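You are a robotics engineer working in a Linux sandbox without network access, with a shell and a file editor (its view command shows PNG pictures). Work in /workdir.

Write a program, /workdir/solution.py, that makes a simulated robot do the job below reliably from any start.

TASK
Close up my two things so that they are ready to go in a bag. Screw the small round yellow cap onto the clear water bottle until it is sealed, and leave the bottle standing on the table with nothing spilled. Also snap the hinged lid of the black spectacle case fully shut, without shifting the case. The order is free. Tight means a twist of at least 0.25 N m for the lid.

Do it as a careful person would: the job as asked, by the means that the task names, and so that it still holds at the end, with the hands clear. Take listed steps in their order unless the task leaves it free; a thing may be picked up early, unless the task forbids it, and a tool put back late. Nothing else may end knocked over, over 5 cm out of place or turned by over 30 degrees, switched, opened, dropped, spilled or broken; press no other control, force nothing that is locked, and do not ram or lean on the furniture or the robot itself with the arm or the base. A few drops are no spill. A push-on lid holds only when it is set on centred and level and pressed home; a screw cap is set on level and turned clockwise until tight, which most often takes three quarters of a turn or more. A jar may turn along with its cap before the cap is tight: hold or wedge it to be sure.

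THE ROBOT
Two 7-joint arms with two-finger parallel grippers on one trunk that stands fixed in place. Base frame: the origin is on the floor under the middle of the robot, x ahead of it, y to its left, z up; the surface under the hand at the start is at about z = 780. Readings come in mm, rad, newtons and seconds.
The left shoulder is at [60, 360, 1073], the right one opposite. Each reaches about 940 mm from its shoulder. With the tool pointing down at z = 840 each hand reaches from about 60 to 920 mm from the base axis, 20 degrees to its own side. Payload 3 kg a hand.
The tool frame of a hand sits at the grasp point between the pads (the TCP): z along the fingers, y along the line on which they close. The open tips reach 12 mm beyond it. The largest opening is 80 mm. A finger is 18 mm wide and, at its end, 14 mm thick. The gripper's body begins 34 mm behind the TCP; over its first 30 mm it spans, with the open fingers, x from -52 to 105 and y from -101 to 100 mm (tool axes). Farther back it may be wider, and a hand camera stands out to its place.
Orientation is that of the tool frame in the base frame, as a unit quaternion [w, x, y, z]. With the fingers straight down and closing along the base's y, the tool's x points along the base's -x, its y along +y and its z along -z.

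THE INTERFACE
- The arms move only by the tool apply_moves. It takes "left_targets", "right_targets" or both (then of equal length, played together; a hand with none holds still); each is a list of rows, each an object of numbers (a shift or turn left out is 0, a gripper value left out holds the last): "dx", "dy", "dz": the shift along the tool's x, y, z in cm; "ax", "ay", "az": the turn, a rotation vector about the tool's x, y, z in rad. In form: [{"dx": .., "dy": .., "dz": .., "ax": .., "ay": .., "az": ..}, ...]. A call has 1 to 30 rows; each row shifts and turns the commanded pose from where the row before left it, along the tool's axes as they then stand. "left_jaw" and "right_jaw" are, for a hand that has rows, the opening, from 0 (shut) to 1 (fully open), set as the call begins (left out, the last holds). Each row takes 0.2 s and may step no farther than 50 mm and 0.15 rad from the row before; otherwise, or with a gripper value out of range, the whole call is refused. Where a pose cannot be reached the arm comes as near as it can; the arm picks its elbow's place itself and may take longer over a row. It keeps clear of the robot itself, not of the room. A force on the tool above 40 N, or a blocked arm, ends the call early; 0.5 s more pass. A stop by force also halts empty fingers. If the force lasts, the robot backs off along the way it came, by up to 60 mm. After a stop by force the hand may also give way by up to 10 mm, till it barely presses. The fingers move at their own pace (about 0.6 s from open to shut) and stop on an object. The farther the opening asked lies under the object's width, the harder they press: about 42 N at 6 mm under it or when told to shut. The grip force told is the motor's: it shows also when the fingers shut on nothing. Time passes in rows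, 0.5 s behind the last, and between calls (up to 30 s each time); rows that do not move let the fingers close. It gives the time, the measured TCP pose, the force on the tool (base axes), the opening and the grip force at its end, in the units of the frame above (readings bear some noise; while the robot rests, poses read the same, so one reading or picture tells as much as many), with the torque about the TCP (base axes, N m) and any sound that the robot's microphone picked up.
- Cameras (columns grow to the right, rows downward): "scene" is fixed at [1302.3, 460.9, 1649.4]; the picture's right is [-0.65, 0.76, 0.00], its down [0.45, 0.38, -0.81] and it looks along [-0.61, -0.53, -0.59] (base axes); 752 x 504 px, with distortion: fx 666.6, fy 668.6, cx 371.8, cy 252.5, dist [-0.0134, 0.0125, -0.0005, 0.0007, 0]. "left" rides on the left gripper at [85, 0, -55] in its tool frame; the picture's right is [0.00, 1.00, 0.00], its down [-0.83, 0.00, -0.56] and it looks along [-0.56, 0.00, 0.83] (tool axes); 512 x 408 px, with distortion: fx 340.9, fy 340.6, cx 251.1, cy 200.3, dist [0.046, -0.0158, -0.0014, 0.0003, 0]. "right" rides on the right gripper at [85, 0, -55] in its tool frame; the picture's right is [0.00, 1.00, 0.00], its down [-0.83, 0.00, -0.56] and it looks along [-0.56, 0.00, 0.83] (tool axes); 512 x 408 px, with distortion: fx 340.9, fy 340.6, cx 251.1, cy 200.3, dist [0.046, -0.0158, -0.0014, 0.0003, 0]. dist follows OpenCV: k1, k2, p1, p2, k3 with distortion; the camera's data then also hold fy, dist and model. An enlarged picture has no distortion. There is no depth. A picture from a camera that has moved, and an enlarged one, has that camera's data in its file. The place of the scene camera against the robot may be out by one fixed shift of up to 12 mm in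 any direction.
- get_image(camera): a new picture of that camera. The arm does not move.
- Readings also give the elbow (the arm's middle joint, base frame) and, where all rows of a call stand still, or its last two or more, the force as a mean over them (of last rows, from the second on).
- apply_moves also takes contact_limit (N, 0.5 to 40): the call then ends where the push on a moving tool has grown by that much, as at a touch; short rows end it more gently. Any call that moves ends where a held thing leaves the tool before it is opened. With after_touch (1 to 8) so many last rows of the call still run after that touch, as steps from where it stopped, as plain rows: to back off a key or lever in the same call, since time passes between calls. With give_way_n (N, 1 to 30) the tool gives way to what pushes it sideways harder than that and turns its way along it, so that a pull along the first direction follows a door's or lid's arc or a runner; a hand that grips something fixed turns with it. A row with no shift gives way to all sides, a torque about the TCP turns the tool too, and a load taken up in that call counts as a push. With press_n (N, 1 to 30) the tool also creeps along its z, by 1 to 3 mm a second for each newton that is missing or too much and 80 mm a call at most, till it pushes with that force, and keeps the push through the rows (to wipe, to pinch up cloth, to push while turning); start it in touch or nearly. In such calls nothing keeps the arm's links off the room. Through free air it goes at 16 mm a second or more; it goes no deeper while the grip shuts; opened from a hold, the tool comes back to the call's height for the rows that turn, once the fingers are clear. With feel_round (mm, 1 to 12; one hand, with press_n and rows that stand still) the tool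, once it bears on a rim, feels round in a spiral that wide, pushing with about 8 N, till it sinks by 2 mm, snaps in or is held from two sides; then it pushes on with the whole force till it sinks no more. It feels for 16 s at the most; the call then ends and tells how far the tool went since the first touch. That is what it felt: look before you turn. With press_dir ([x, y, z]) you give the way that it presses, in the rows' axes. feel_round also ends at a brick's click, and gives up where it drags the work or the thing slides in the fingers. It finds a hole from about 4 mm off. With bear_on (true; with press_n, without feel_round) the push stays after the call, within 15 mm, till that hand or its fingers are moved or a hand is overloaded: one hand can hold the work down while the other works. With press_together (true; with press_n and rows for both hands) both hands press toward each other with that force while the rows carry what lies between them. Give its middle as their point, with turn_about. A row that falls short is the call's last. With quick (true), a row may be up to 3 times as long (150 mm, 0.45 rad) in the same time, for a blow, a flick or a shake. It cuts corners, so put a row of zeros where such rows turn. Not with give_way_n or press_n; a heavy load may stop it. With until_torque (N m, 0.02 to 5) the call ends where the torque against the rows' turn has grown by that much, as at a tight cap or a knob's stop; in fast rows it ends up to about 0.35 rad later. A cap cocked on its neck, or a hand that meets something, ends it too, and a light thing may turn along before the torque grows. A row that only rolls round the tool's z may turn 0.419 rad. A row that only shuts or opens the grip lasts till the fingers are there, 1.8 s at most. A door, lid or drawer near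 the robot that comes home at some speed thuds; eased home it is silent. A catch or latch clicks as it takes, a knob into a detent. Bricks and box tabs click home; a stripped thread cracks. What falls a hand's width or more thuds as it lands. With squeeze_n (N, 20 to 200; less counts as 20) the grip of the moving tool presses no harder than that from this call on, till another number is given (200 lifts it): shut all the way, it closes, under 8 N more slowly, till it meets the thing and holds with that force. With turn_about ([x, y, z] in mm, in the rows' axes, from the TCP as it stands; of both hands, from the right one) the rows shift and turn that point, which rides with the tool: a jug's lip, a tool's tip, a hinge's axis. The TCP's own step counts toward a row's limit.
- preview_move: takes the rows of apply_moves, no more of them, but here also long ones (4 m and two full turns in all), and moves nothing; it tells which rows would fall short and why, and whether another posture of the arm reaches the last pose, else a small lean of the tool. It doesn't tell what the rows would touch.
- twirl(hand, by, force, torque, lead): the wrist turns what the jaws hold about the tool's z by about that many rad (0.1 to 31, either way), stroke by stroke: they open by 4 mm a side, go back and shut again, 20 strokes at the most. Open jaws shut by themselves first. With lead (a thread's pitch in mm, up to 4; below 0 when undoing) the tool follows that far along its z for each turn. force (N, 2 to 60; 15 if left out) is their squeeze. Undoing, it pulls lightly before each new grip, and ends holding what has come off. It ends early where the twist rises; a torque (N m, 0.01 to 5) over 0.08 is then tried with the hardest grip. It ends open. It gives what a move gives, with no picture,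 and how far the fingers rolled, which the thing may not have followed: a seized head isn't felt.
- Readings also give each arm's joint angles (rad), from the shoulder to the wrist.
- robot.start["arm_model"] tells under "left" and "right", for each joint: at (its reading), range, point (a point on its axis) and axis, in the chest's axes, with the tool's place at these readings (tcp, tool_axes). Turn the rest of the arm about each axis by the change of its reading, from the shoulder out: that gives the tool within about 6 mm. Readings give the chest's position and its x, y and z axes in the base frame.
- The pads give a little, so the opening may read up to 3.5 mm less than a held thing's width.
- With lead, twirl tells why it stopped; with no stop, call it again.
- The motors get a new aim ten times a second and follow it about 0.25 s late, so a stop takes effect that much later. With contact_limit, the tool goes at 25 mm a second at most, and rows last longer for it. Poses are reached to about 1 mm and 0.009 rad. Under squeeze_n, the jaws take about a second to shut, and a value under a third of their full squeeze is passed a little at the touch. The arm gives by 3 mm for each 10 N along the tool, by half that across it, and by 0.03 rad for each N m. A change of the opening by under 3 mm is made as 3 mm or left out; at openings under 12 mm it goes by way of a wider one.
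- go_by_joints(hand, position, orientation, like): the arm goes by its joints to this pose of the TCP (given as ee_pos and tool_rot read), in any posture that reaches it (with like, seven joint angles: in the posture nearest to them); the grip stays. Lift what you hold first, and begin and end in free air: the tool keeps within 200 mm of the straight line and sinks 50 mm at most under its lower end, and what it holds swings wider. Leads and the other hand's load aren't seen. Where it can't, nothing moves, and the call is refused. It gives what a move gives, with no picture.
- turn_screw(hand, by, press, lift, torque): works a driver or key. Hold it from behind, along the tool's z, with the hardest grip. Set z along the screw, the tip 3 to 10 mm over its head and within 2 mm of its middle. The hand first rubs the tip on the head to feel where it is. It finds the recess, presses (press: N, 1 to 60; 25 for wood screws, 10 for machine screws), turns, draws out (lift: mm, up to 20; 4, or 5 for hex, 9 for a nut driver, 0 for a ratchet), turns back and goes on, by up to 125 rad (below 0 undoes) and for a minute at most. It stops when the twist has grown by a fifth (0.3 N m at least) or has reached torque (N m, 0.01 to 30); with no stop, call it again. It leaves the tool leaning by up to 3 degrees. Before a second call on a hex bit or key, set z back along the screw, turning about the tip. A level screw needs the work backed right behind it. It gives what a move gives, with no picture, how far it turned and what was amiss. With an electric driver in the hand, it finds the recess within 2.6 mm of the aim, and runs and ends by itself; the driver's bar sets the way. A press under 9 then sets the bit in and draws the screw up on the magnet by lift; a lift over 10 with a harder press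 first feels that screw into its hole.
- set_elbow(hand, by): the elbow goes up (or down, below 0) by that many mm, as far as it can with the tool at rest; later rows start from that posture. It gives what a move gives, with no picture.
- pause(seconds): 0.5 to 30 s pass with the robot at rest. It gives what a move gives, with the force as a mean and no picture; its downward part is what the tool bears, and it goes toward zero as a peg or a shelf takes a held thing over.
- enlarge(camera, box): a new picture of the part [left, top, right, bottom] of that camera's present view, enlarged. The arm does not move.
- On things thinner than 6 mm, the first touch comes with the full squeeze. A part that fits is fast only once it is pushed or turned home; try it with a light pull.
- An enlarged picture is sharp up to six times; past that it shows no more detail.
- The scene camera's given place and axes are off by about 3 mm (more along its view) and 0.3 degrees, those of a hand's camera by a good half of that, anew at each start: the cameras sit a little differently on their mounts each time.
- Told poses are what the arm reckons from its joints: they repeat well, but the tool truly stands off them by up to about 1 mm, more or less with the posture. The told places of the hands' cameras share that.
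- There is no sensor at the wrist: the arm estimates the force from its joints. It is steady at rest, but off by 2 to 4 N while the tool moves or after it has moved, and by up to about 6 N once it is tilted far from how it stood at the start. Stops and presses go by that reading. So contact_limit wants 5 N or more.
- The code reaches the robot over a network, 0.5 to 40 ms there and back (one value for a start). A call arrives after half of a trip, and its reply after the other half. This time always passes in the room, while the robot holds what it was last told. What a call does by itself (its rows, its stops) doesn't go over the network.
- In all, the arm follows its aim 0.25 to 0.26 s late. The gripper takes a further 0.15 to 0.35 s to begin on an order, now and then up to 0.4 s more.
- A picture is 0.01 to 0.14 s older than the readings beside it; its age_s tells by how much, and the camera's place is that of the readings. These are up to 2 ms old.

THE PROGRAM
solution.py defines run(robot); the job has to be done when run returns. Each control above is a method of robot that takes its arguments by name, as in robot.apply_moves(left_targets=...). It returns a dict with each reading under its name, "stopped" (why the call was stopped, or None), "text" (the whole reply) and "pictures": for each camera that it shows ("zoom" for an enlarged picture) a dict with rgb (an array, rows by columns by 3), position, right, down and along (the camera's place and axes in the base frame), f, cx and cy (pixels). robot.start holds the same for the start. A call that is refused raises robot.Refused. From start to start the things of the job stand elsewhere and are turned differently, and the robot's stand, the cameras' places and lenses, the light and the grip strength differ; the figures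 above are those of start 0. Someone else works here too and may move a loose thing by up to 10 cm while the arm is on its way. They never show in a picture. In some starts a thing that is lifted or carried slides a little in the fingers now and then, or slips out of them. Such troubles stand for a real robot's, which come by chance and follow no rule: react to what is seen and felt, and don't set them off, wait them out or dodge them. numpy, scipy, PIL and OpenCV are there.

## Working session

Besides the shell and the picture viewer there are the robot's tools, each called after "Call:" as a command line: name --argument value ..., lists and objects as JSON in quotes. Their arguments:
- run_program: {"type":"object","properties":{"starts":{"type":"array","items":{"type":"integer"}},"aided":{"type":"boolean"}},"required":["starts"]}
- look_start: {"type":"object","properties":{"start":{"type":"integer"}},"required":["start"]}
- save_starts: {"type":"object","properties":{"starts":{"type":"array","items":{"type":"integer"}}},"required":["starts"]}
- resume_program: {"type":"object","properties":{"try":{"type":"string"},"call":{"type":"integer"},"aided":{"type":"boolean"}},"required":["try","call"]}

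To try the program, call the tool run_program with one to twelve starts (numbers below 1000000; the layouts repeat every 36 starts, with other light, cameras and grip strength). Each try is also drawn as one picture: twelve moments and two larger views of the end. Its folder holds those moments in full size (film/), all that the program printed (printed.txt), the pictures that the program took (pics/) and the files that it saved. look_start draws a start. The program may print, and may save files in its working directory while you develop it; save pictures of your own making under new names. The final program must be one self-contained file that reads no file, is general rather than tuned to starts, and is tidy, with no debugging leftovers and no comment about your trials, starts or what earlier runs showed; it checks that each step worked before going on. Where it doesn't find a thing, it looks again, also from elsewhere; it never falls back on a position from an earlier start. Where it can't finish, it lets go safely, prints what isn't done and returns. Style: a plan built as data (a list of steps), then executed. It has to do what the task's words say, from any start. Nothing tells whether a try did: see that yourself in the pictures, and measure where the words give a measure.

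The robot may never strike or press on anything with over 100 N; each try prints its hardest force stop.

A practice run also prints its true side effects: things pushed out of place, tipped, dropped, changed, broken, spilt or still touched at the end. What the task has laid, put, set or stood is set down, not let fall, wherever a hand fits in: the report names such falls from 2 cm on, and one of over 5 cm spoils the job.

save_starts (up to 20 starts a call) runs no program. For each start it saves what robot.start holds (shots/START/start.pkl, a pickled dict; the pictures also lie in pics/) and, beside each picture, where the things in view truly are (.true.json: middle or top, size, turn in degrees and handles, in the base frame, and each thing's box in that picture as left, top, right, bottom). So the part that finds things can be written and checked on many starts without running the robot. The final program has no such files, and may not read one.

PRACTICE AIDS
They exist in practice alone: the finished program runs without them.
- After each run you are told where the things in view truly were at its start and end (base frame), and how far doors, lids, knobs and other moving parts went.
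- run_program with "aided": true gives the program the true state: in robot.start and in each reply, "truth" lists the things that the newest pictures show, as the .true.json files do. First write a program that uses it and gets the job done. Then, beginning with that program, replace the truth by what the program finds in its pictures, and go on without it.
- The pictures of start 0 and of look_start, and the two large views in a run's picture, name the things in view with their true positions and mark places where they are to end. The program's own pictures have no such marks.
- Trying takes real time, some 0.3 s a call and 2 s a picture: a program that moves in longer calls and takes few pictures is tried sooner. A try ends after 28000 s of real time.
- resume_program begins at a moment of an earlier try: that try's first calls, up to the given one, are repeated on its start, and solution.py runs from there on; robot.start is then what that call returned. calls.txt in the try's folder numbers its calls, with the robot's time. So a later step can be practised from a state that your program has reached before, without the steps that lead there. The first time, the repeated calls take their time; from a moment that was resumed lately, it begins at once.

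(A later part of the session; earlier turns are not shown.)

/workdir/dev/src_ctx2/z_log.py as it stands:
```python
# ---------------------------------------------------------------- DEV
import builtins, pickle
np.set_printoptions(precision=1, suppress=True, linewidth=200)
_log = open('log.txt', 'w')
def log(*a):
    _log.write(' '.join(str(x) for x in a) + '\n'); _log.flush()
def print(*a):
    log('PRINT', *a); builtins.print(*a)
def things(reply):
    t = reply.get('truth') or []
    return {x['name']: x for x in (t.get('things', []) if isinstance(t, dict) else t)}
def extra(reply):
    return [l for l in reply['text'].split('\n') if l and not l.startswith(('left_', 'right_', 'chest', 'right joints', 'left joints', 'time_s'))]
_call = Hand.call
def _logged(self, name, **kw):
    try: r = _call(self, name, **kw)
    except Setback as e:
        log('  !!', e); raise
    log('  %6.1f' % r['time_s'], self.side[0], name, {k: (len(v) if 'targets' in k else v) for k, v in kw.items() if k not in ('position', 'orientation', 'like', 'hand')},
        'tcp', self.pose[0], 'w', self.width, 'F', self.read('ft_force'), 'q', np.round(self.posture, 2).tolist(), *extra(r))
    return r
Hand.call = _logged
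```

```bash
cd /workdir && cat build.sh && wc -l src/* && ls runs | tail -8
```

```text
#!/bin/bash
# build.sh [dev] [extra.py]
cd /workdir
cat src/[a-y]_*.py > solution.py
if [ "$1" = dev ]; then cat src/z_log.py >> solution.py; fi
if [ -n "$2" ]; then cat $2 >> solution.py; fi
python -m py_compile solution.py
   66 src/a_head.py
  128 src/b_geom.py
  123 src/c_kin.py
  441 src/d_vision.py
   91 src/e_motion.py
  274 src/f_routes.py
  654 src/g_job.py
   75 src/z_log.py
 1852 total
066_start1031
067_start1012
067_start1020
067_start1021
067_start1026
067_start1037
067_start1043
068_start1009
```

```bash
cd /workdir && cat src/g_job.py
```

```text
# ---------------------------------------------------------------- the job

# where the hands wait and look from, as (position, yaw, tilt) of the left one; the right one mirrors it
LOOKOUTS = [((450, 275, 1300), -0.5, 0.18), ((640, 380, 1300), -1.3, 0.0), ((430, 210, 1330), 0.15, 0.0)]
SHUT_LID = 10 * DEG                         # a lid that was pressed home looks no wider open than this
# the cap is tight once the last so many steps have borne so many N m on average
TIGHT = ((1, 0.55), (2, 0.43), (3, 0.38), (10, 0.30))
TRIES = {"looking": 3, "room": 8, "case": 4, "nudging": 2, "cap": 12, "bottle": 10, "return": 8, "checking": 2}

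Hold = namedtuple("Hold", "cost hand R posture")


class Job:
    """What is known of the things, and the steps that close them up."""

    def __init__(self, robot):
        readings = dict(robot.start)
        self.hands = self.left, self.right = [Hand(side, robot, readings) for side in ("left", "right")]
        self.eyes, self.desk = Eyes(robot, self.hands), DeskTop()
        self.tries = dict(TRIES)
        self.case = self.bottle = self.cap = None       # as last seen
        self.home = None                                # where the bottle stood, while it stands elsewhere
        self.case_home = None                           # where the case lay before it was touched
        self.holder = None                              # the hand that holds the bottle
        self.cap_in_hand = self.way_down = None         # where a held cap sits in the tool frame; its way to the desk
        self.surveyed = self.snapped = self.case_placed = self.seated = self.tightened = False
        self.vain_turns = 0                             # how often the cap was turned without coming tight

    # ------------------------------------------------------------ how things stand

    @property
    def case_shut(self):
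        return self.snapped and self.case is not None and self.case.angle < SHUT_LID

    @property
    def case_to_do(self):
        return self.case is not None and not self.case_shut and self.tries["case"] > 0

    @property
    def case_place(self):
        """Where the case is to stay: where it first lay, unless someone has moved it."""
        return self.case_home if self.case_home and apart(self.case, self.case_home) < 25 else self.case

    @property
    def case_strayed(self):
        return apart(self.case, self.case_place) > 4.5

    @property
    def capped(self):
        return self.cap is not None and self.cap.on_bottle

    @property
    def cap_overturned(self):
        return self.cap is not None and not self.capped and self.cap.tilt > 0

    @property
    def sealed(self):
        return self.tightened and self.capped

    @property
    def bottle_to_do(self):
        found = self.bottle is not None and self.cap is not None
        return found and not self.sealed and self.tries["bottle"] > 0 and (self.tries["cap"] > 0 or not self.cap_overturned)

    def undone(self):
        checks = [(self.case_shut, "the spectacle case is not snapped shut"),
                  (self.sealed, "the bottle is not sealed"),
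                  (self.home is None, "the bottle is not back where it stood"),
                  (self.holder is None, "a hand is still at the bottle")]
        return [words for done, words in checks if not done]

    def other(self, hand):
        return self.right if hand is self.left else self.left

    def nearest_first(self, place):
        return sorted(self.hands, key=lambda hand: apart(hand.arm.shoulder, place))

    def things(self, bottle):
        """The shapes of the case, and of the bottle if it stood there."""
        return (self.case.shapes() if self.case else []) + ([] if bottle is None else bottle_shapes(bottle))

    def holding(self):
        """The shapes of the arm that holds the bottle."""
        return self.holder.arm.shapes(self.holder.posture)

    def obstacles(self, hand, case=True, bottle=True):
        other = self.other(hand)
        shapes = other.arm.shapes(other.posture) + (self.things(None) if case else [])
        return shapes + (bottle_shapes(self.bottle) if bottle and self.bottle is not None else [])

    # ------------------------------------------------------------ looking

    def look(self, *things):
        """Looks with both cameras and notes where the things are; returns the views and what wasn't found."""
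        views, found = [self.eyes.look(hand) for hand in self.hands if hand.looks_down], {}
        if "bottle" in things:
            found["bottle"], cap = self.eyes.find_bottle(views, self.bottle)
            if found["bottle"] is not None:
                self.bottle = found["bottle"]
                self.cap = cap if cap or self.capped else self.cap
        screens = [] if self.bottle is None else bottle_solids(self.bottle)
        if "case" in things:
            found["case"] = find_case([view.without(screens) for view in views], self.case)
            self.case = found["case"] or self.case
        if "cap" in things and not self.capped:
            found["cap"] = self.eyes.find_cap(views, screens, self.cap)
            self.cap = found["cap"] or self.cap
        return views, [thing for thing, sighting in found.items() if sighting is None]

    def require(self, thing, *others):
        if thing in self.look(thing, *others)[1]:
            raise Setback(f"the {thing} is not to be seen")

    def survey(self):
        """Finds the things afresh, from further lookouts if need be, and maps the bare desk."""
        missing, views = ["bottle", "case", "cap"], []
        for lookout in LOOKOUTS:
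            self.park(*self.hands, lookout=lookout)
            more, missing = self.look(*missing, *(["bottle"] if missing == ["cap"] else []))
            views += more
            if not missing:
                break
        for thing in missing:
            setattr(self, thing, None)
        solids = (case_solids(self.case) if self.case else []) + (cap_solids(self.cap) if self.cap else [])
        self.desk.update(views, solids + ([] if self.bottle is None else bottle_solids(self.bottle)))
        for place, radius in ((self.bottle, BOTTLE_RADIUS), (self.cap, CAP_RADIUS)):
            if place is not None:
                self.desk.free(place, radius)
        self.park(*self.hands)
        self.surveyed = True

    # ------------------------------------------------------------ coming and going

    def go_to_start(self, hand, routes, seeds=UPRIGHT_SEEDS, **ignored):
        """Goes to the start of the best route that the robot finds a way to; tells whether there is one."""
        for _ in range(5):
            planned = plan(hand.arm, routes, self.obstacles(hand, **ignored), SLIGHT, seeds, hand.posture)
            if planned is None:
                break
            with contextlib.suppress(Refusal):
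                hand.swing(planned.route.poses[0], planned.posture)
                return True
            routes = [route for route in routes if not alike(route.poses[0], planned.route.poses[0])]
        return False

    def park(self, *hands, lookout=LOOKOUTS[0]):
        """Takes the hands to their lookouts; one that finds no way goes second, or draws back a little first."""
        (place, yaw, tilt), waiting = lookout, list(hands)
        for rise, hand in itertools.product((0, 0, 70, 70), hands):
            side = 1 if hand is self.left else -1
            pose = (np.array(place, float) * [1, side, 1], tool(side * yaw, tilt))
            if hand in waiting and not alike(pose, hand.pose):
                if rise:
                    hand.attempt([(hand.aim[0] + rise * np.array([-0.5, 0.5 * side, 1]), hand.aim[1])], contact_limit=10)
                if not self.go_to_start(hand, [Route(0.0, [pose])]):
                    continue
            waiting = [other for other in waiting if other is not hand]
        if waiting:
            raise Setback(f"the {waiting[0].side} hand has no way to its lookout")

    def leave(self, hand):
        """Draws the hand back along its fingers and up into free air."""
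        if hand.pose[0][2] < TRAVEL_HEIGHT - 10:
            hand.move(way_out(hand.pose), within=15)

    def come_over(self, hand, thing, routes, watch, seeds=UPRIGHT_SEEDS, in_sight=True, **ignored):
        """Goes to the start of the best route, looks again, and returns that route's poses as they now lie."""
        for _ in range(3):
            if not self.go_to_start(hand, routes(), seeds, **ignored):
                break
            (self.require if in_sight else self.look)(thing, *watch)
            near = [route for route in routes() if alike(route.poses[0], hand.pose)]
            planned = plan(hand.arm, near, self.obstacles(hand, **ignored), BARE, [hand.posture])
            if planned is not None:
                return planned.route.poses
        raise Setback(f"the {hand.side} hand has no way to the {thing}")

    def come_near(self, hand, thing, *arguments, **options):
        """As come_over; then goes down to just short of the thing and sees that it is still there."""
        poses = self.come_over(hand, thing, *arguments, **options)
        hand.move(poses[:2])
        before = getattr(self, thing)
        self.look(thing)
        if apart(getattr(self, thing), before) > 12:
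            raise Setback(f"the {thing} has been moved")
        setattr(self, thing, before)
        return poses

    def lay_cap_down(self):
        """Takes a cap that is still in the hand down to the desk, until it touches."""
        hand, self.cap_in_hand = self.other(self.holder), None
        if hand.grip(25) > CAP_RADIUS:
            hand.move([raised(hand.pose), *self.way_down[:2], backed(self.way_down[2], 20)])
            hand.attempt(self.way_down[2:3], step=5, contact_limit=7)
        hand.open(CAP_OPENING)
        self.leave(hand)

    def release(self, hand):
        """Lets go and takes the hand away to its lookout; shut fingers stay shut until they are in free air."""
        if 1 < hand.width < CAP_OPENING:
            hand.open(FULL_OPENING if hand is self.holder else CAP_OPENING)
        self.holder = None if hand is self.holder else self.holder
        self.leave(hand)
        hand.open()
        self.park(hand)

    def withdraw(self):
        """Puts down what the hands hold and takes them into free air, as far as they will go."""
        if self.cap_in_hand is not None:
            with contextlib.suppress(Setback):
                self.lay_cap_down()
        for hand in sorted(self.hands, key=lambda hand: hand is self.holder):
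            with contextlib.suppress(Setback):
                self.release(hand)
        self.surveyed = False

    # ------------------------------------------------------------ which hand does what

    def case_hand(self, bottle, least):
        """A hand that can close the case while the bottle stands there."""
        shapes = [] if bottle is None else bottle_shapes(bottle)
        low = self.case._replace(angle=min(self.case.angle, LID_LOW))
        for hand in self.nearest_first(self.case):
            work = [press_routes(low)] + ([swing_routes(self.case, self.case)] if self.case.angle > LID_LOW else [])
            if all(plan(hand.arm, routes, shapes, least) for routes in work):
                return hand
        return None

    def best_tumble(self, bottle, least):
        """A hand that can turn the cap over while the bottle stands there, and the spots to do it at."""
        shapes = self.things(bottle) + self.desk.clutter(self.cap)
        for hand in self.nearest_first(self.cap):
            spots = self.desk.spots(hand.arm, self.cap, self.things(bottle))
            if plan(hand.arm, tumble_routes(hand.arm, self.cap, spots, shapes), shapes, least):
                return hand, spots
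        return None

    def best_hold(self, bottle, least):
        """A hold on the bottle for one hand that leaves the other room to fetch the cap and screw it on."""
        shapes = bottle_shapes(bottle) + (self.case._replace(angle=0.0).shapes() if self.case else [])
        around, choices = shapes + self.desk.clutter(bottle), []
        for hand in self.hands:
            arm, other = hand.arm, self.other(hand).arm

            def cost_of_work(R, holding):
                work = [screw_routes(Cap(*bottle, CAP_SEATED, 0.0, 0.0), R, holding)]
                work += [] if self.capped else [cap_routes(other, Cap.lying(*self.cap[:2]), bottle, shapes, holding)]
                plans = (plan(other, routes, shapes + holding, least) for routes in work)
                return sum(each.cost if each else math.inf for each in plans)
            if cost_of_work(tool(arm.inward * 75 * DEG, math.pi / 2), []) == math.inf:
                continue
            holds = [plan(arm, [hold_route(bottle, R)], around, least, OVERTURNED_SEEDS) for R in hold_tools(arm)]
            for hold in sorted(filter(None, holds), key=lambda hold: hold.cost):
                R = hold.route.poses[0][1]
                held, _ = arm.solve([hold.final_posture], *hold_grip(bottle, R), 12)
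                cost = hold.cost + cost_of_work(R, arm.shapes(held[0]))
                if cost < math.inf and arm.spare(held, [])[0] > least - BARE:
                    choices.append(Hold(cost, hand, R, hold.posture))
                    break
        return min(choices, key=lambda hold: hold.cost, default=None)

    def workable(self, bottle, least):
        """Whether the hands can do all that is due while the bottle stands there."""
        if self.case_to_do and not self.case_hand(bottle, least) and self.case_hand(None, least):
            return False
        best = self.best_tumble if self.cap_overturned else self.best_hold
        return not self.bottle_to_do or best(bottle, least) is not None

    # ------------------------------------------------------------ moving the bottle

    def carries(self, score):
        """Yields the hand and the path for each way to carry the bottle, to the places of the lowest score first."""
        cap = [] if self.cap is None or self.capped else [ball(self.cap.centre, CAP_RADIUS)]
        room, options = self.desk.room(self.things(None) + cap), []
        for hand in self.hands:
            far = apart(self.bottle, hand.arm.shoulder)
            cost, path_to = self.desk.paths(self.bottle, room, self.desk.distance(hand.arm.shoulder) < max(CARRY_REACH, far + 4))
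            scores = score(cost, room) + 0.3 * max(0.0, far - 750)
            options += [(scores.flat[cell], hand, path_to(cell)) for cell in self.desk.best(scores, 16)]
        for _, hand, path in sorted(options, key=lambda option: option[0]):
            if plan(hand.arm, carry_routes(hand.arm, path, NECK_GRIP), self.things(None), ENOUGH):
                yield hand, path

    def carry(self, hand, path):
        """Takes the bottle by its neck along the path, just off the table, and stands it down."""
        def routes():
            if apart(self.bottle, path[0]) > 15:
                raise Setback("the bottle has been moved")
< truncated lines 290-346 >
... return np.where(np.isfinite(cost) & (away < 45), 10 * away + 8 * np.maximum(0, BOTTLE_RADIUS + 14 - room), np.inf)
        if apart(self.bottle, self.home) > 20:
            self.survey()
            way = None if self.bottle is None else next(self.carries(score), None)
            if way is None:
                raise Setback("there is no way to carry the bottle back")
            self.carry(*way)
        self.home = None

    # ------------------------------------------------------------ the case

    def hand_for_case(self):
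        hand = self.case_hand(self.bottle, SLIGHT + 2)
        if hand is None:
            raise Setback("neither hand has a way to the case")
        self.park(self.other(hand))
        return hand

    def swing_lid(self):
        """Pinches the upright lid and brings it forward; pushing it there would slide the case."""
        hand = self.hand_for_case()
        for _ in range(2):
            hand.open(64)
            poses = self.come_near(hand, "case", lambda: swing_routes(self.case, self.case_place), ("bottle",), case=False)
            self.case_home = self.case_place
            hand.move(poses[2:3], step=15)
            if not 1.5 < hand.grip(30) < 16:
                raise Setback("the fingers missed the lid's wall")
            hand.move(poses[3:-2], step=6, turn=0.06)
            hand.open(52)
            hand.move(poses[-2:], step=25)
            self.park(hand)
            self.case = self.case_home._replace(angle=55 * DEG)
            self.require("case")
            if self.case.angle > LID_LOW:
                raise Setback("the lid didn't come along")
            if apart(self.case, self.case_place) < 8:
                break

    def press_lid(self):
        """Presses the lid down with the fingertips, and ever harder until its catch clicks."""
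        hand = self.hand_for_case()
        hand.open(0)
        poses = self.come_near(hand, "case", lambda: press_routes(self.case), ("bottle",), case=False)
        hand.heard, self.case_home = "", self.case_place
        hand.move(poses[2:3], step=15)
        hand.attempt(poses[3:], step=5)
        for force in (8, 18, 30):
            hand.play([{}] * 4, press_n=force, press_dir=hand.downward)
            over = hand.pose[0][2] - poses[-1][0][2]
            if "click" in hand.heard or over < -5:
                break
        self.snapped = "click" in hand.heard or abs(over) < 3
        self.release(hand)
        self.case = self.case._replace(angle=0.0)
        self.require("case")
        if not self.case_shut:
            raise Setback("the lid didn't stay down")

    def slide_case(self):
        """Looks at the shut case from close by and, if it has strayed, draws it back by the flat of its lid."""
        hand = self.hand_for_case()
        hand.open(0)
        poses = self.come_over(hand, "case", lambda: slide_routes(self.case), ("bottle",), case=False)
        if self.case_strayed:
            hand.move(poses, step=20)
            hand.play([{}] * 4, press_n=8, press_dir=hand.downward)
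            back = point(self.case_home, 0) - point(self.case, 0)
            hand.attempt([(hand.aim[0] + back, hand.aim[1])], step=1.5, press_n=8, press_dir=hand.downward)
            self.leave(hand)
            self.require("case")
        self.case_placed = not self.case_strayed
        self.release(hand)
        if not self.case_placed:
            raise Setback("the case still doesn't lie where it did")

    # ------------------------------------------------------------ the cap and the bottle

    def grip_cap(self, hand, routes):
        """Closes the fingers on the cap where it lies; returns the poses of the route taken."""
        hand.open(CAP_OPENING)
        poses = self.come_over(hand, "cap", routes, ("case",), in_sight=False)
        hand.move(poses[:2])
        before = self.cap
        self.require("cap")
        if apart(self.cap, before) > 10 or self.cap.axes[:, 2] @ before.axes[:, 2] < math.cos(15 * DEG):
            raise Setback("the cap doesn't lie as it did")
        poses[2] = cap_grip(self.cap, poses[2][1])
        hand.move([backed(poses[2], 25), poses[2]], step=15)
        if abs(hand.grip(25) - 2 * CAP_RADIUS) > 4.5:
            raise Setback("the fingers missed the cap")
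        return poses

    def right_cap(self):
        """Turns the cap on the desk, a quarter turn at a time, until its top is up."""
        for _ in range(4):
            hand, spots = self.best_tumble(self.bottle, SLIGHT + 2) or (None, None)
            if hand is None:
                raise Setback("neither hand has room to turn the cap over")
            self.park(self.other(hand))
            poses = self.grip_cap(hand, lambda: tumble_routes(hand.arm, self.cap, spots, self.things(self.bottle)))
            hand.move(poses[3:-3], step=20, turn=0.15)
            hand.attempt(poses[-3:-2], step=4, contact_limit=7)
            hand.open(CAP_OPENING)
            hand.move(poses[-2:], step=25)
            self.cap = None
            self.park(hand)
            self.require("cap")
            if not self.cap_overturned:
                return
        raise Setback("the cap still doesn't lie top up")

    def hold_bottle(self):
        hold, planned_for = self.best_hold(self.bottle, SLIGHT + 2), self.bottle
        if hold is None:
            raise Setback("the hands have no room at the bottle")
        hand = hold.hand

        def routes():
            if apart(self.bottle, planned_for) > 15:
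                raise Setback("the bottle has been moved")
            return [hold_route(self.bottle, hold.R)]
        self.park(self.other(hand))
        hand.open()
        self.come_near(hand, "bottle", routes, ("case", "cap"), [hold.posture], in_sight=False)
        hand.move([hold_grip(self.bottle, hold.R)], step=10)
        if not 24 < hand.grip(20) < HOLD_WIDEST:
            raise Setback("the fingers missed the foot of the bottle's neck")
        hand.grip(60)
        self.holder = hand

    def lift_cap_off(self):
        """Takes a cap that sits badly off the bottle and lays it on the desk."""
        hand = self.other(self.holder)
        spots = self.desk.spots(hand.arm, self.bottle, self.things(self.bottle))

        def routes():
            if not self.capped:
                raise Setback("the cap is no longer on the bottle")
            return lift_off_routes(self.cap, spots, self.holding())
        hand.open(CAP_OPENING)
        poses = self.come_over(hand, "bottle", routes, ())
        hand.move(poses[:3], step=15)
        self.cap, self.cap_in_hand, self.way_down = None, np.zeros(3), poses[-3:]
        self.lay_cap_down()
        self.require("cap", "bottle")
        if self.capped or self.cap_overturned:
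            raise Setback("the cap didn't come to lie top up on the desk")

    def take_cap(self):
        hand = self.other(self.holder)

        def routes():
            if self.cap_overturned:
                raise Setback("the cap doesn't lie top up")
            return cap_routes(hand.arm, self.cap, self.bottle, self.things(self.bottle), self.holding())
        poses = self.grip_cap(hand, routes)
        held = fit([self.eyes.look(hand)], STILL_CAP._replace(side=1), [*self.cap[:2], 0, 0], (5, 2, 1.5))
        if held.quality < 0.6:
            raise Setback("the cap is not to be seen between the fingers")
        self.cap_in_hand = (Cap.lying(*held.values).centre - hand.pose[0]) @ hand.pose[1]
        self.cap, self.way_down = None, poses[:3]
        R = poses[-1][1]
        hand.move([*poses[3:5], self.cap_pose(self.bottle, 24, R), self.cap_pose(self.bottle, 3, R)], step=45, turn=0.15)

    def cap_pose(self, place, gap, R):
        """The pose that brings the held cap to this place, with that gap over the bottle's rim."""
        return point(place, CAP_ON_RIM + gap) - R @ self.cap_in_hand, R

    def seat_cap(self):
        """Centres the cap over the mouth by eye, and presses it onto the neck."""
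        hand = self.other(self.holder)
        view, R = self.eyes.look(hand), hand.aim[1]
        middle = hand.pose[0] + R @ self.cap_in_hand
        drop = sag(view, middle - CAP_HEIGHT / 2 * UP)
        if drop is None or drop > 10:
            raise Setback("the cap no longer sits in the fingers")
        if drop > 1.5:
            self.cap_in_hand = self.cap_in_hand - drop * UP @ R
        ring = fit([self.eyes.closer(view, point(self.bottle, MOUTH))], RING, self.bottle, (5, 2, 1.5))
        if ring.quality < 0.6 or ring.seen < 0.25:
            raise Setback("the bottle's neck is not to be seen under the cap")
        self.bottle = ring.values
        hand.move([self.cap_pose(middle, 3, R), self.cap_pose(self.bottle, 2.5, R), self.cap_pose(self.bottle, 1, R)], step=6)
        low_enough = self.cap_pose(self.bottle, CAP_SEATED + 2 - CAP_ON_RIM, R)[0][2]
        hand.play([{}] * 8, press_n=8, press_dir=hand.downward)
        if hand.pose[0][2] > low_enough:
            hand.play([{}] * 3, press_n=10, press_dir=hand.downward, feel_round=5)
        if hand.pose[0][2] > low_enough:
            raise Setback("the cap didn't go down over the neck")
        hand.open(CAP_OPENING)
        self.cap_in_hand = None
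        self.leave(hand)
        self.require("bottle")
        self.seated = self.capped and self.cap.tilt == 0 and self.cap.z < CAP_SEATED + 3
        if not self.seated:
            raise Setback("the cap didn't stay level on the neck")

    def come_to_turn(self, hand):
        """Brings the open fingers round the cap on the bottle; returns the poses of a stroke from there."""
        def routes():
            if not self.capped:
                raise Setback("the cap is no longer on the bottle")
            return screw_routes(self.cap, self.holder.aim[1], self.holding())
        hand.open(CAP_OPENING)
        poses = self.come_over(hand, "bottle", routes, ())
        hand.move(poses[:3], step=15)
        return poses[2:]

    def grips(self, hand, count):
        """Yields each time that the fingers have taken the cap anew, turned back to where they first stood."""
        start = hand.aim
        for _ in range(count):
            hand.move([(point(start[0], hand.aim[0][2]), start[1])], turn=0.15)
            if abs(hand.grip(60) - 2 * CAP_RADIUS) > 4.5:
                raise Setback("the fingers missed the cap")
            yield
            hand.open(CAP_OPENING)

    def wind_cap(self, hand):
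        """Turns the cap clockwise, step by step, and tells whether it came tight.

        Single readings scatter, so the twist is a mean over both wrists and the last steps, less that with no grip.
        """
        def reading():
            return (hand.read("torque")[2] - self.holder.read("torque")[2]) / 2
        free, turning = [reading()], []
        for _ in self.grips(hand, 10):
            free.append(reading())
            for _ in range(STROKE_STEPS):
                hand.move([screwed(hand.aim, self.cap, STROKE / STROKE_STEPS)], turn=0.15)
                turning.append(reading())
                if any(len(turning) >= steps and np.mean(turning[-steps:]) - np.mean(free) > twist for steps, twist in TIGHT):
                    hand.move([screwed(hand.aim, self.cap, -0.05)])
                    hand.open(CAP_OPENING)
                    return True
        return False

    def screw_cap(self):
        """Turns the cap until it is tight, and sees that it has come all the way down."""
        hand = self.other(self.holder)
        self.come_to_turn(hand)
        self.seated = self.cap.tilt == 0
        if not self.seated:
            raise Setback("the cap no longer sits level on the neck")
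        firm = self.wind_cap(hand)
        self.leave(hand)
        self.require("bottle")
        self.tightened = firm and self.capped and self.cap.tilt == 0 and self.cap.z < CAP_TIGHT + 1.5
        if not self.tightened:
            self.vain_turns += 1
            raise Setback("the cap didn't come down tight")

    def undo_cap(self):
        """Unscrews a cap that won't come tight, so that it can be set on afresh."""
        hand = self.other(self.holder)
        hand.move([(point(pose[0], hand.aim[0][2]), pose[1]) for pose in self.come_to_turn(hand)])
        for _ in self.grips(hand, 6):
            hand.move([screwed(hand.aim, self.cap, -STROKE * part) for part in (0.5, 1)], turn=0.1)
        self.leave(hand)
        self.seated, self.vain_turns = False, 0

    def let_go(self):
        for hand in (self.other(self.holder), self.holder):
            self.release(hand)

    def check(self):
        self.survey()
        if self.undone():
            raise Setback("; ".join(self.undone()))


# A step: what it does, the part of the job that it serves, when it is due, and the method that does it.
Step = namedtuple("Step", "words part due act")

PLAN = [
    Step("find the things", "looking", lambda job: not job.surveyed, Job.survey),
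    Step("make room to work", "room", lambda job: job.bottle is not None, Job.make_room),
    Step("bring the lid forward", "case", lambda job: job.case_to_do and job.case.angle > LID_LOW, Job.swing_lid),
    Step("snap the lid shut", "case", lambda job: job.case_to_do, Job.press_lid),
    Step("see that the case is in its place", "nudging", lambda job: job.case_shut and not job.case_placed, Job.slide_case),
    Step("turn the cap top up", "cap", lambda job: job.bottle_to_do and job.cap_overturned, Job.right_cap),
    Step("make room for the bottle", "room", lambda job: job.bottle_to_do, Job.make_room),
    Step("hold the bottle", "bottle", lambda job: job.bottle_to_do, Job.hold_bottle),
    Step("undo the cap", "bottle", lambda job: job.holder and job.capped and job.vain_turns > 1, Job.undo_cap),
    Step("lift the cap off", "bottle", lambda job: job.holder and job.capped and not job.seated, Job.lift_cap_off),
    Step("bring the cap", "bottle", lambda job: job.holder and not job.capped, Job.take_cap),
    Step("set the cap on the neck", "bottle", lambda job: job.cap_in_hand is not None, Job.seat_cap),
    Step("screw the cap tight", "bottle", lambda job: job.holder and not job.sealed, Job.screw_cap),
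    Step("let go of the bottle", "bottle", lambda job: job.holder, Job.let_go),
    Step("put the bottle back", "return", lambda job: job.home is not None and job.bottle is not None, Job.put_back),
    Step("check the result", "checking", lambda job: True, Job.check),
]


def run(robot):
    """Works through the plan; after a setback, lets go, looks afresh and takes up what is still due."""
    job = Job(robot)
    while job.tries["looking"] > 0:
        try:
            for step in PLAN:
                if job.tries[step.part] > 0 and step.due(job):
                    step.act(job)
            break
        except Setback as setback:
            print(f"Could not {step.words}: {setback}.")
            job.tries[step.part] -= 1
            job.withdraw()
    print("Not done: " + "; ".join(job.undone()) + "." if job.undone() else "The bottle is sealed and the case is shut.")
```

```bash
cd /workdir && sed -n 286,350p src/g_job.py; ls runs/068_start1009 runs/068_start1009/pics | head -70; cat /tmp/x2.py
```

```text
        """Takes the bottle by its neck along the path, just off the table, and stands it down."""
        def routes():
            if apart(self.bottle, path[0]) > 15:
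                raise Setback("the bottle has been moved")
            return carry_routes(hand.arm, [self.bottle, *path[1:]], CAPPED_GRIP if self.capped else NECK_GRIP)
        hand.open(60)
        poses = self.come_near(hand, "bottle", routes, ("case", "cap"), bottle=False)
        hand.move(poses[2:3], step=15)
        if not 20 < hand.grip(60) < 37:
            raise Setback("the fingers missed the bottle's neck")
        self.home = self.bottle if self.home is None else self.home

        def neck_sag():
            drop = sag(self.eyes.look(hand), hand.pose[0] - (poses[2][0][2] - RING_FOOT) * UP)
            if drop is None:
                raise Setback("the bottle's neck is not to be seen between the fingers")
            return drop
        at_rest = neck_sag()
        try:
            hand.move(poses[3:4], step=4)
            for pose in poses[4:-3]:
                hand.move([pose], step=11)
                self.bottle = hand.pose[0][:2]
                if abs(neck_sag() - at_rest) > 3:
                    raise Setback("the bottle slid in the fingers")
        finally:
            hand.attempt([(point(hand.aim[0], poses[2][0][2] - 2), hand.aim[1])], step=2, contact_limit=6)
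        hand.open(60)
        self.leave(hand)
        self.require("bottle")
        if apart(self.bottle, path[-1]) > 12:
            raise Setback("the bottle didn't come to stand where it should")
        self.release(hand)

    def make_room(self):
        """Brings the bottle to where the hands can work, unless it stands there already."""
        def score(cost, room):
            scores = []
            for hand in self.hands:
                holding, capping = (self.desk.distance(each.arm.shoulder) for each in (hand, self.other(hand)))
                wants = [holding - 850, capping - 740, 85 - room]
                if self.cap is not None and not self.capped:
                    beyond = (self.desk.grid[..., 1] - self.cap.y) * hand.arm.inward
                    wants += [130 - self.desk.distance(self.cap), beyond + 30]
                allowed = (room > BOTTLE_RADIUS + 28) & (holding < 905) & (capping < 850)
                scores.append(np.where(allowed, 0.7 * cost + 2 * np.maximum(0, wants).sum(axis=0), np.inf))
            return np.minimum(*scores)
        if self.workable(self.bottle, ENOUGH):
            return
        ways = list(self.carries(score))
        for least, (hand, path) in itertools.product((AMPLE, ENOUGH + 2), ways):
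            if self.workable(path[-1], least):
                return self.carry(hand, path)
        if ways and apart(self.bottle, ways[0][1][-1]) > 60:
            self.carry(*ways[0])
        raise Setback("the bottle doesn't stand at a fitting place")

    def put_back(self):
        def score(cost, room):
            away = self.desk.distance(self.home)
            return np.where(np.isfinite(cost) & (away < 45), 10 * away + 8 * np.maximum(0, BOTTLE_RADIUS + 14 - room), np.inf)
        if apart(self.bottle, self.home) > 20:
            self.survey()
            way = None if self.bottle is None else next(self.carries(score), None)
            if way is None:
runs/068_start1009:
calls.txt
film
film.png
log.txt
pics
printed.txt
recs.pkl
solution.py

runs/068_start1009/pics:
134_left.json
134_left.png
135_right.json
135_right.png
148_left.json
148_left.png
149_right.json
149_right.png
150_left.json
150_left.png
151_right.json
151_right.png
152_zoom.json
152_zoom.png
153_zoom.json
153_zoom.png
154_zoom.json
154_zoom.png
158_left.json
158_left.png
159_right.json
159_right.png
160_zoom.json
160_zoom.png
161_zoom.json
161_zoom.png
162_zoom.json
162_zoom.png
164_left.json
164_left.png
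165_right.json
165_right.png
166_zoom.json
166_zoom.png
169_left.json
169_left.png
173_left.json
173_left.png
181_left.json
181_left.png
182_right.json
182_right.png
183_zoom.json
183_zoom.png
184_zoom.json
184_zoom.png
185_zoom.json
185_zoom.png
189_left.json
189_left.png
190_right.json
190_right.png
191_zoom.json
191_zoom.png
192_zoom.json
192_zoom.png
193_zoom.json
193_zoom.png
195_left.json
def run(robot):
    job=resumed(robot); L,R=job.hands; job.holder=L; job.home=np.array([865.,-58.]); job.snapped=job.case_placed=True
    job.eyes.mounts[L]=job.eyes.mounts[R]=np.zeros(3)
    R.move([(R.aim[0]+[2,7,-1],R.aim[1])]); R.open(52); job.withdraw()
    for h in job.hands:
        p=robot.get_image(camera=h.side)['pictures'][h.side]; job.eyes.gains[h]=white_balance(p); job.eyes.mounts[h]=mount_error(View(p,job.eyes.gains[h]),h.pose,h.width)
    go_on(job)
```

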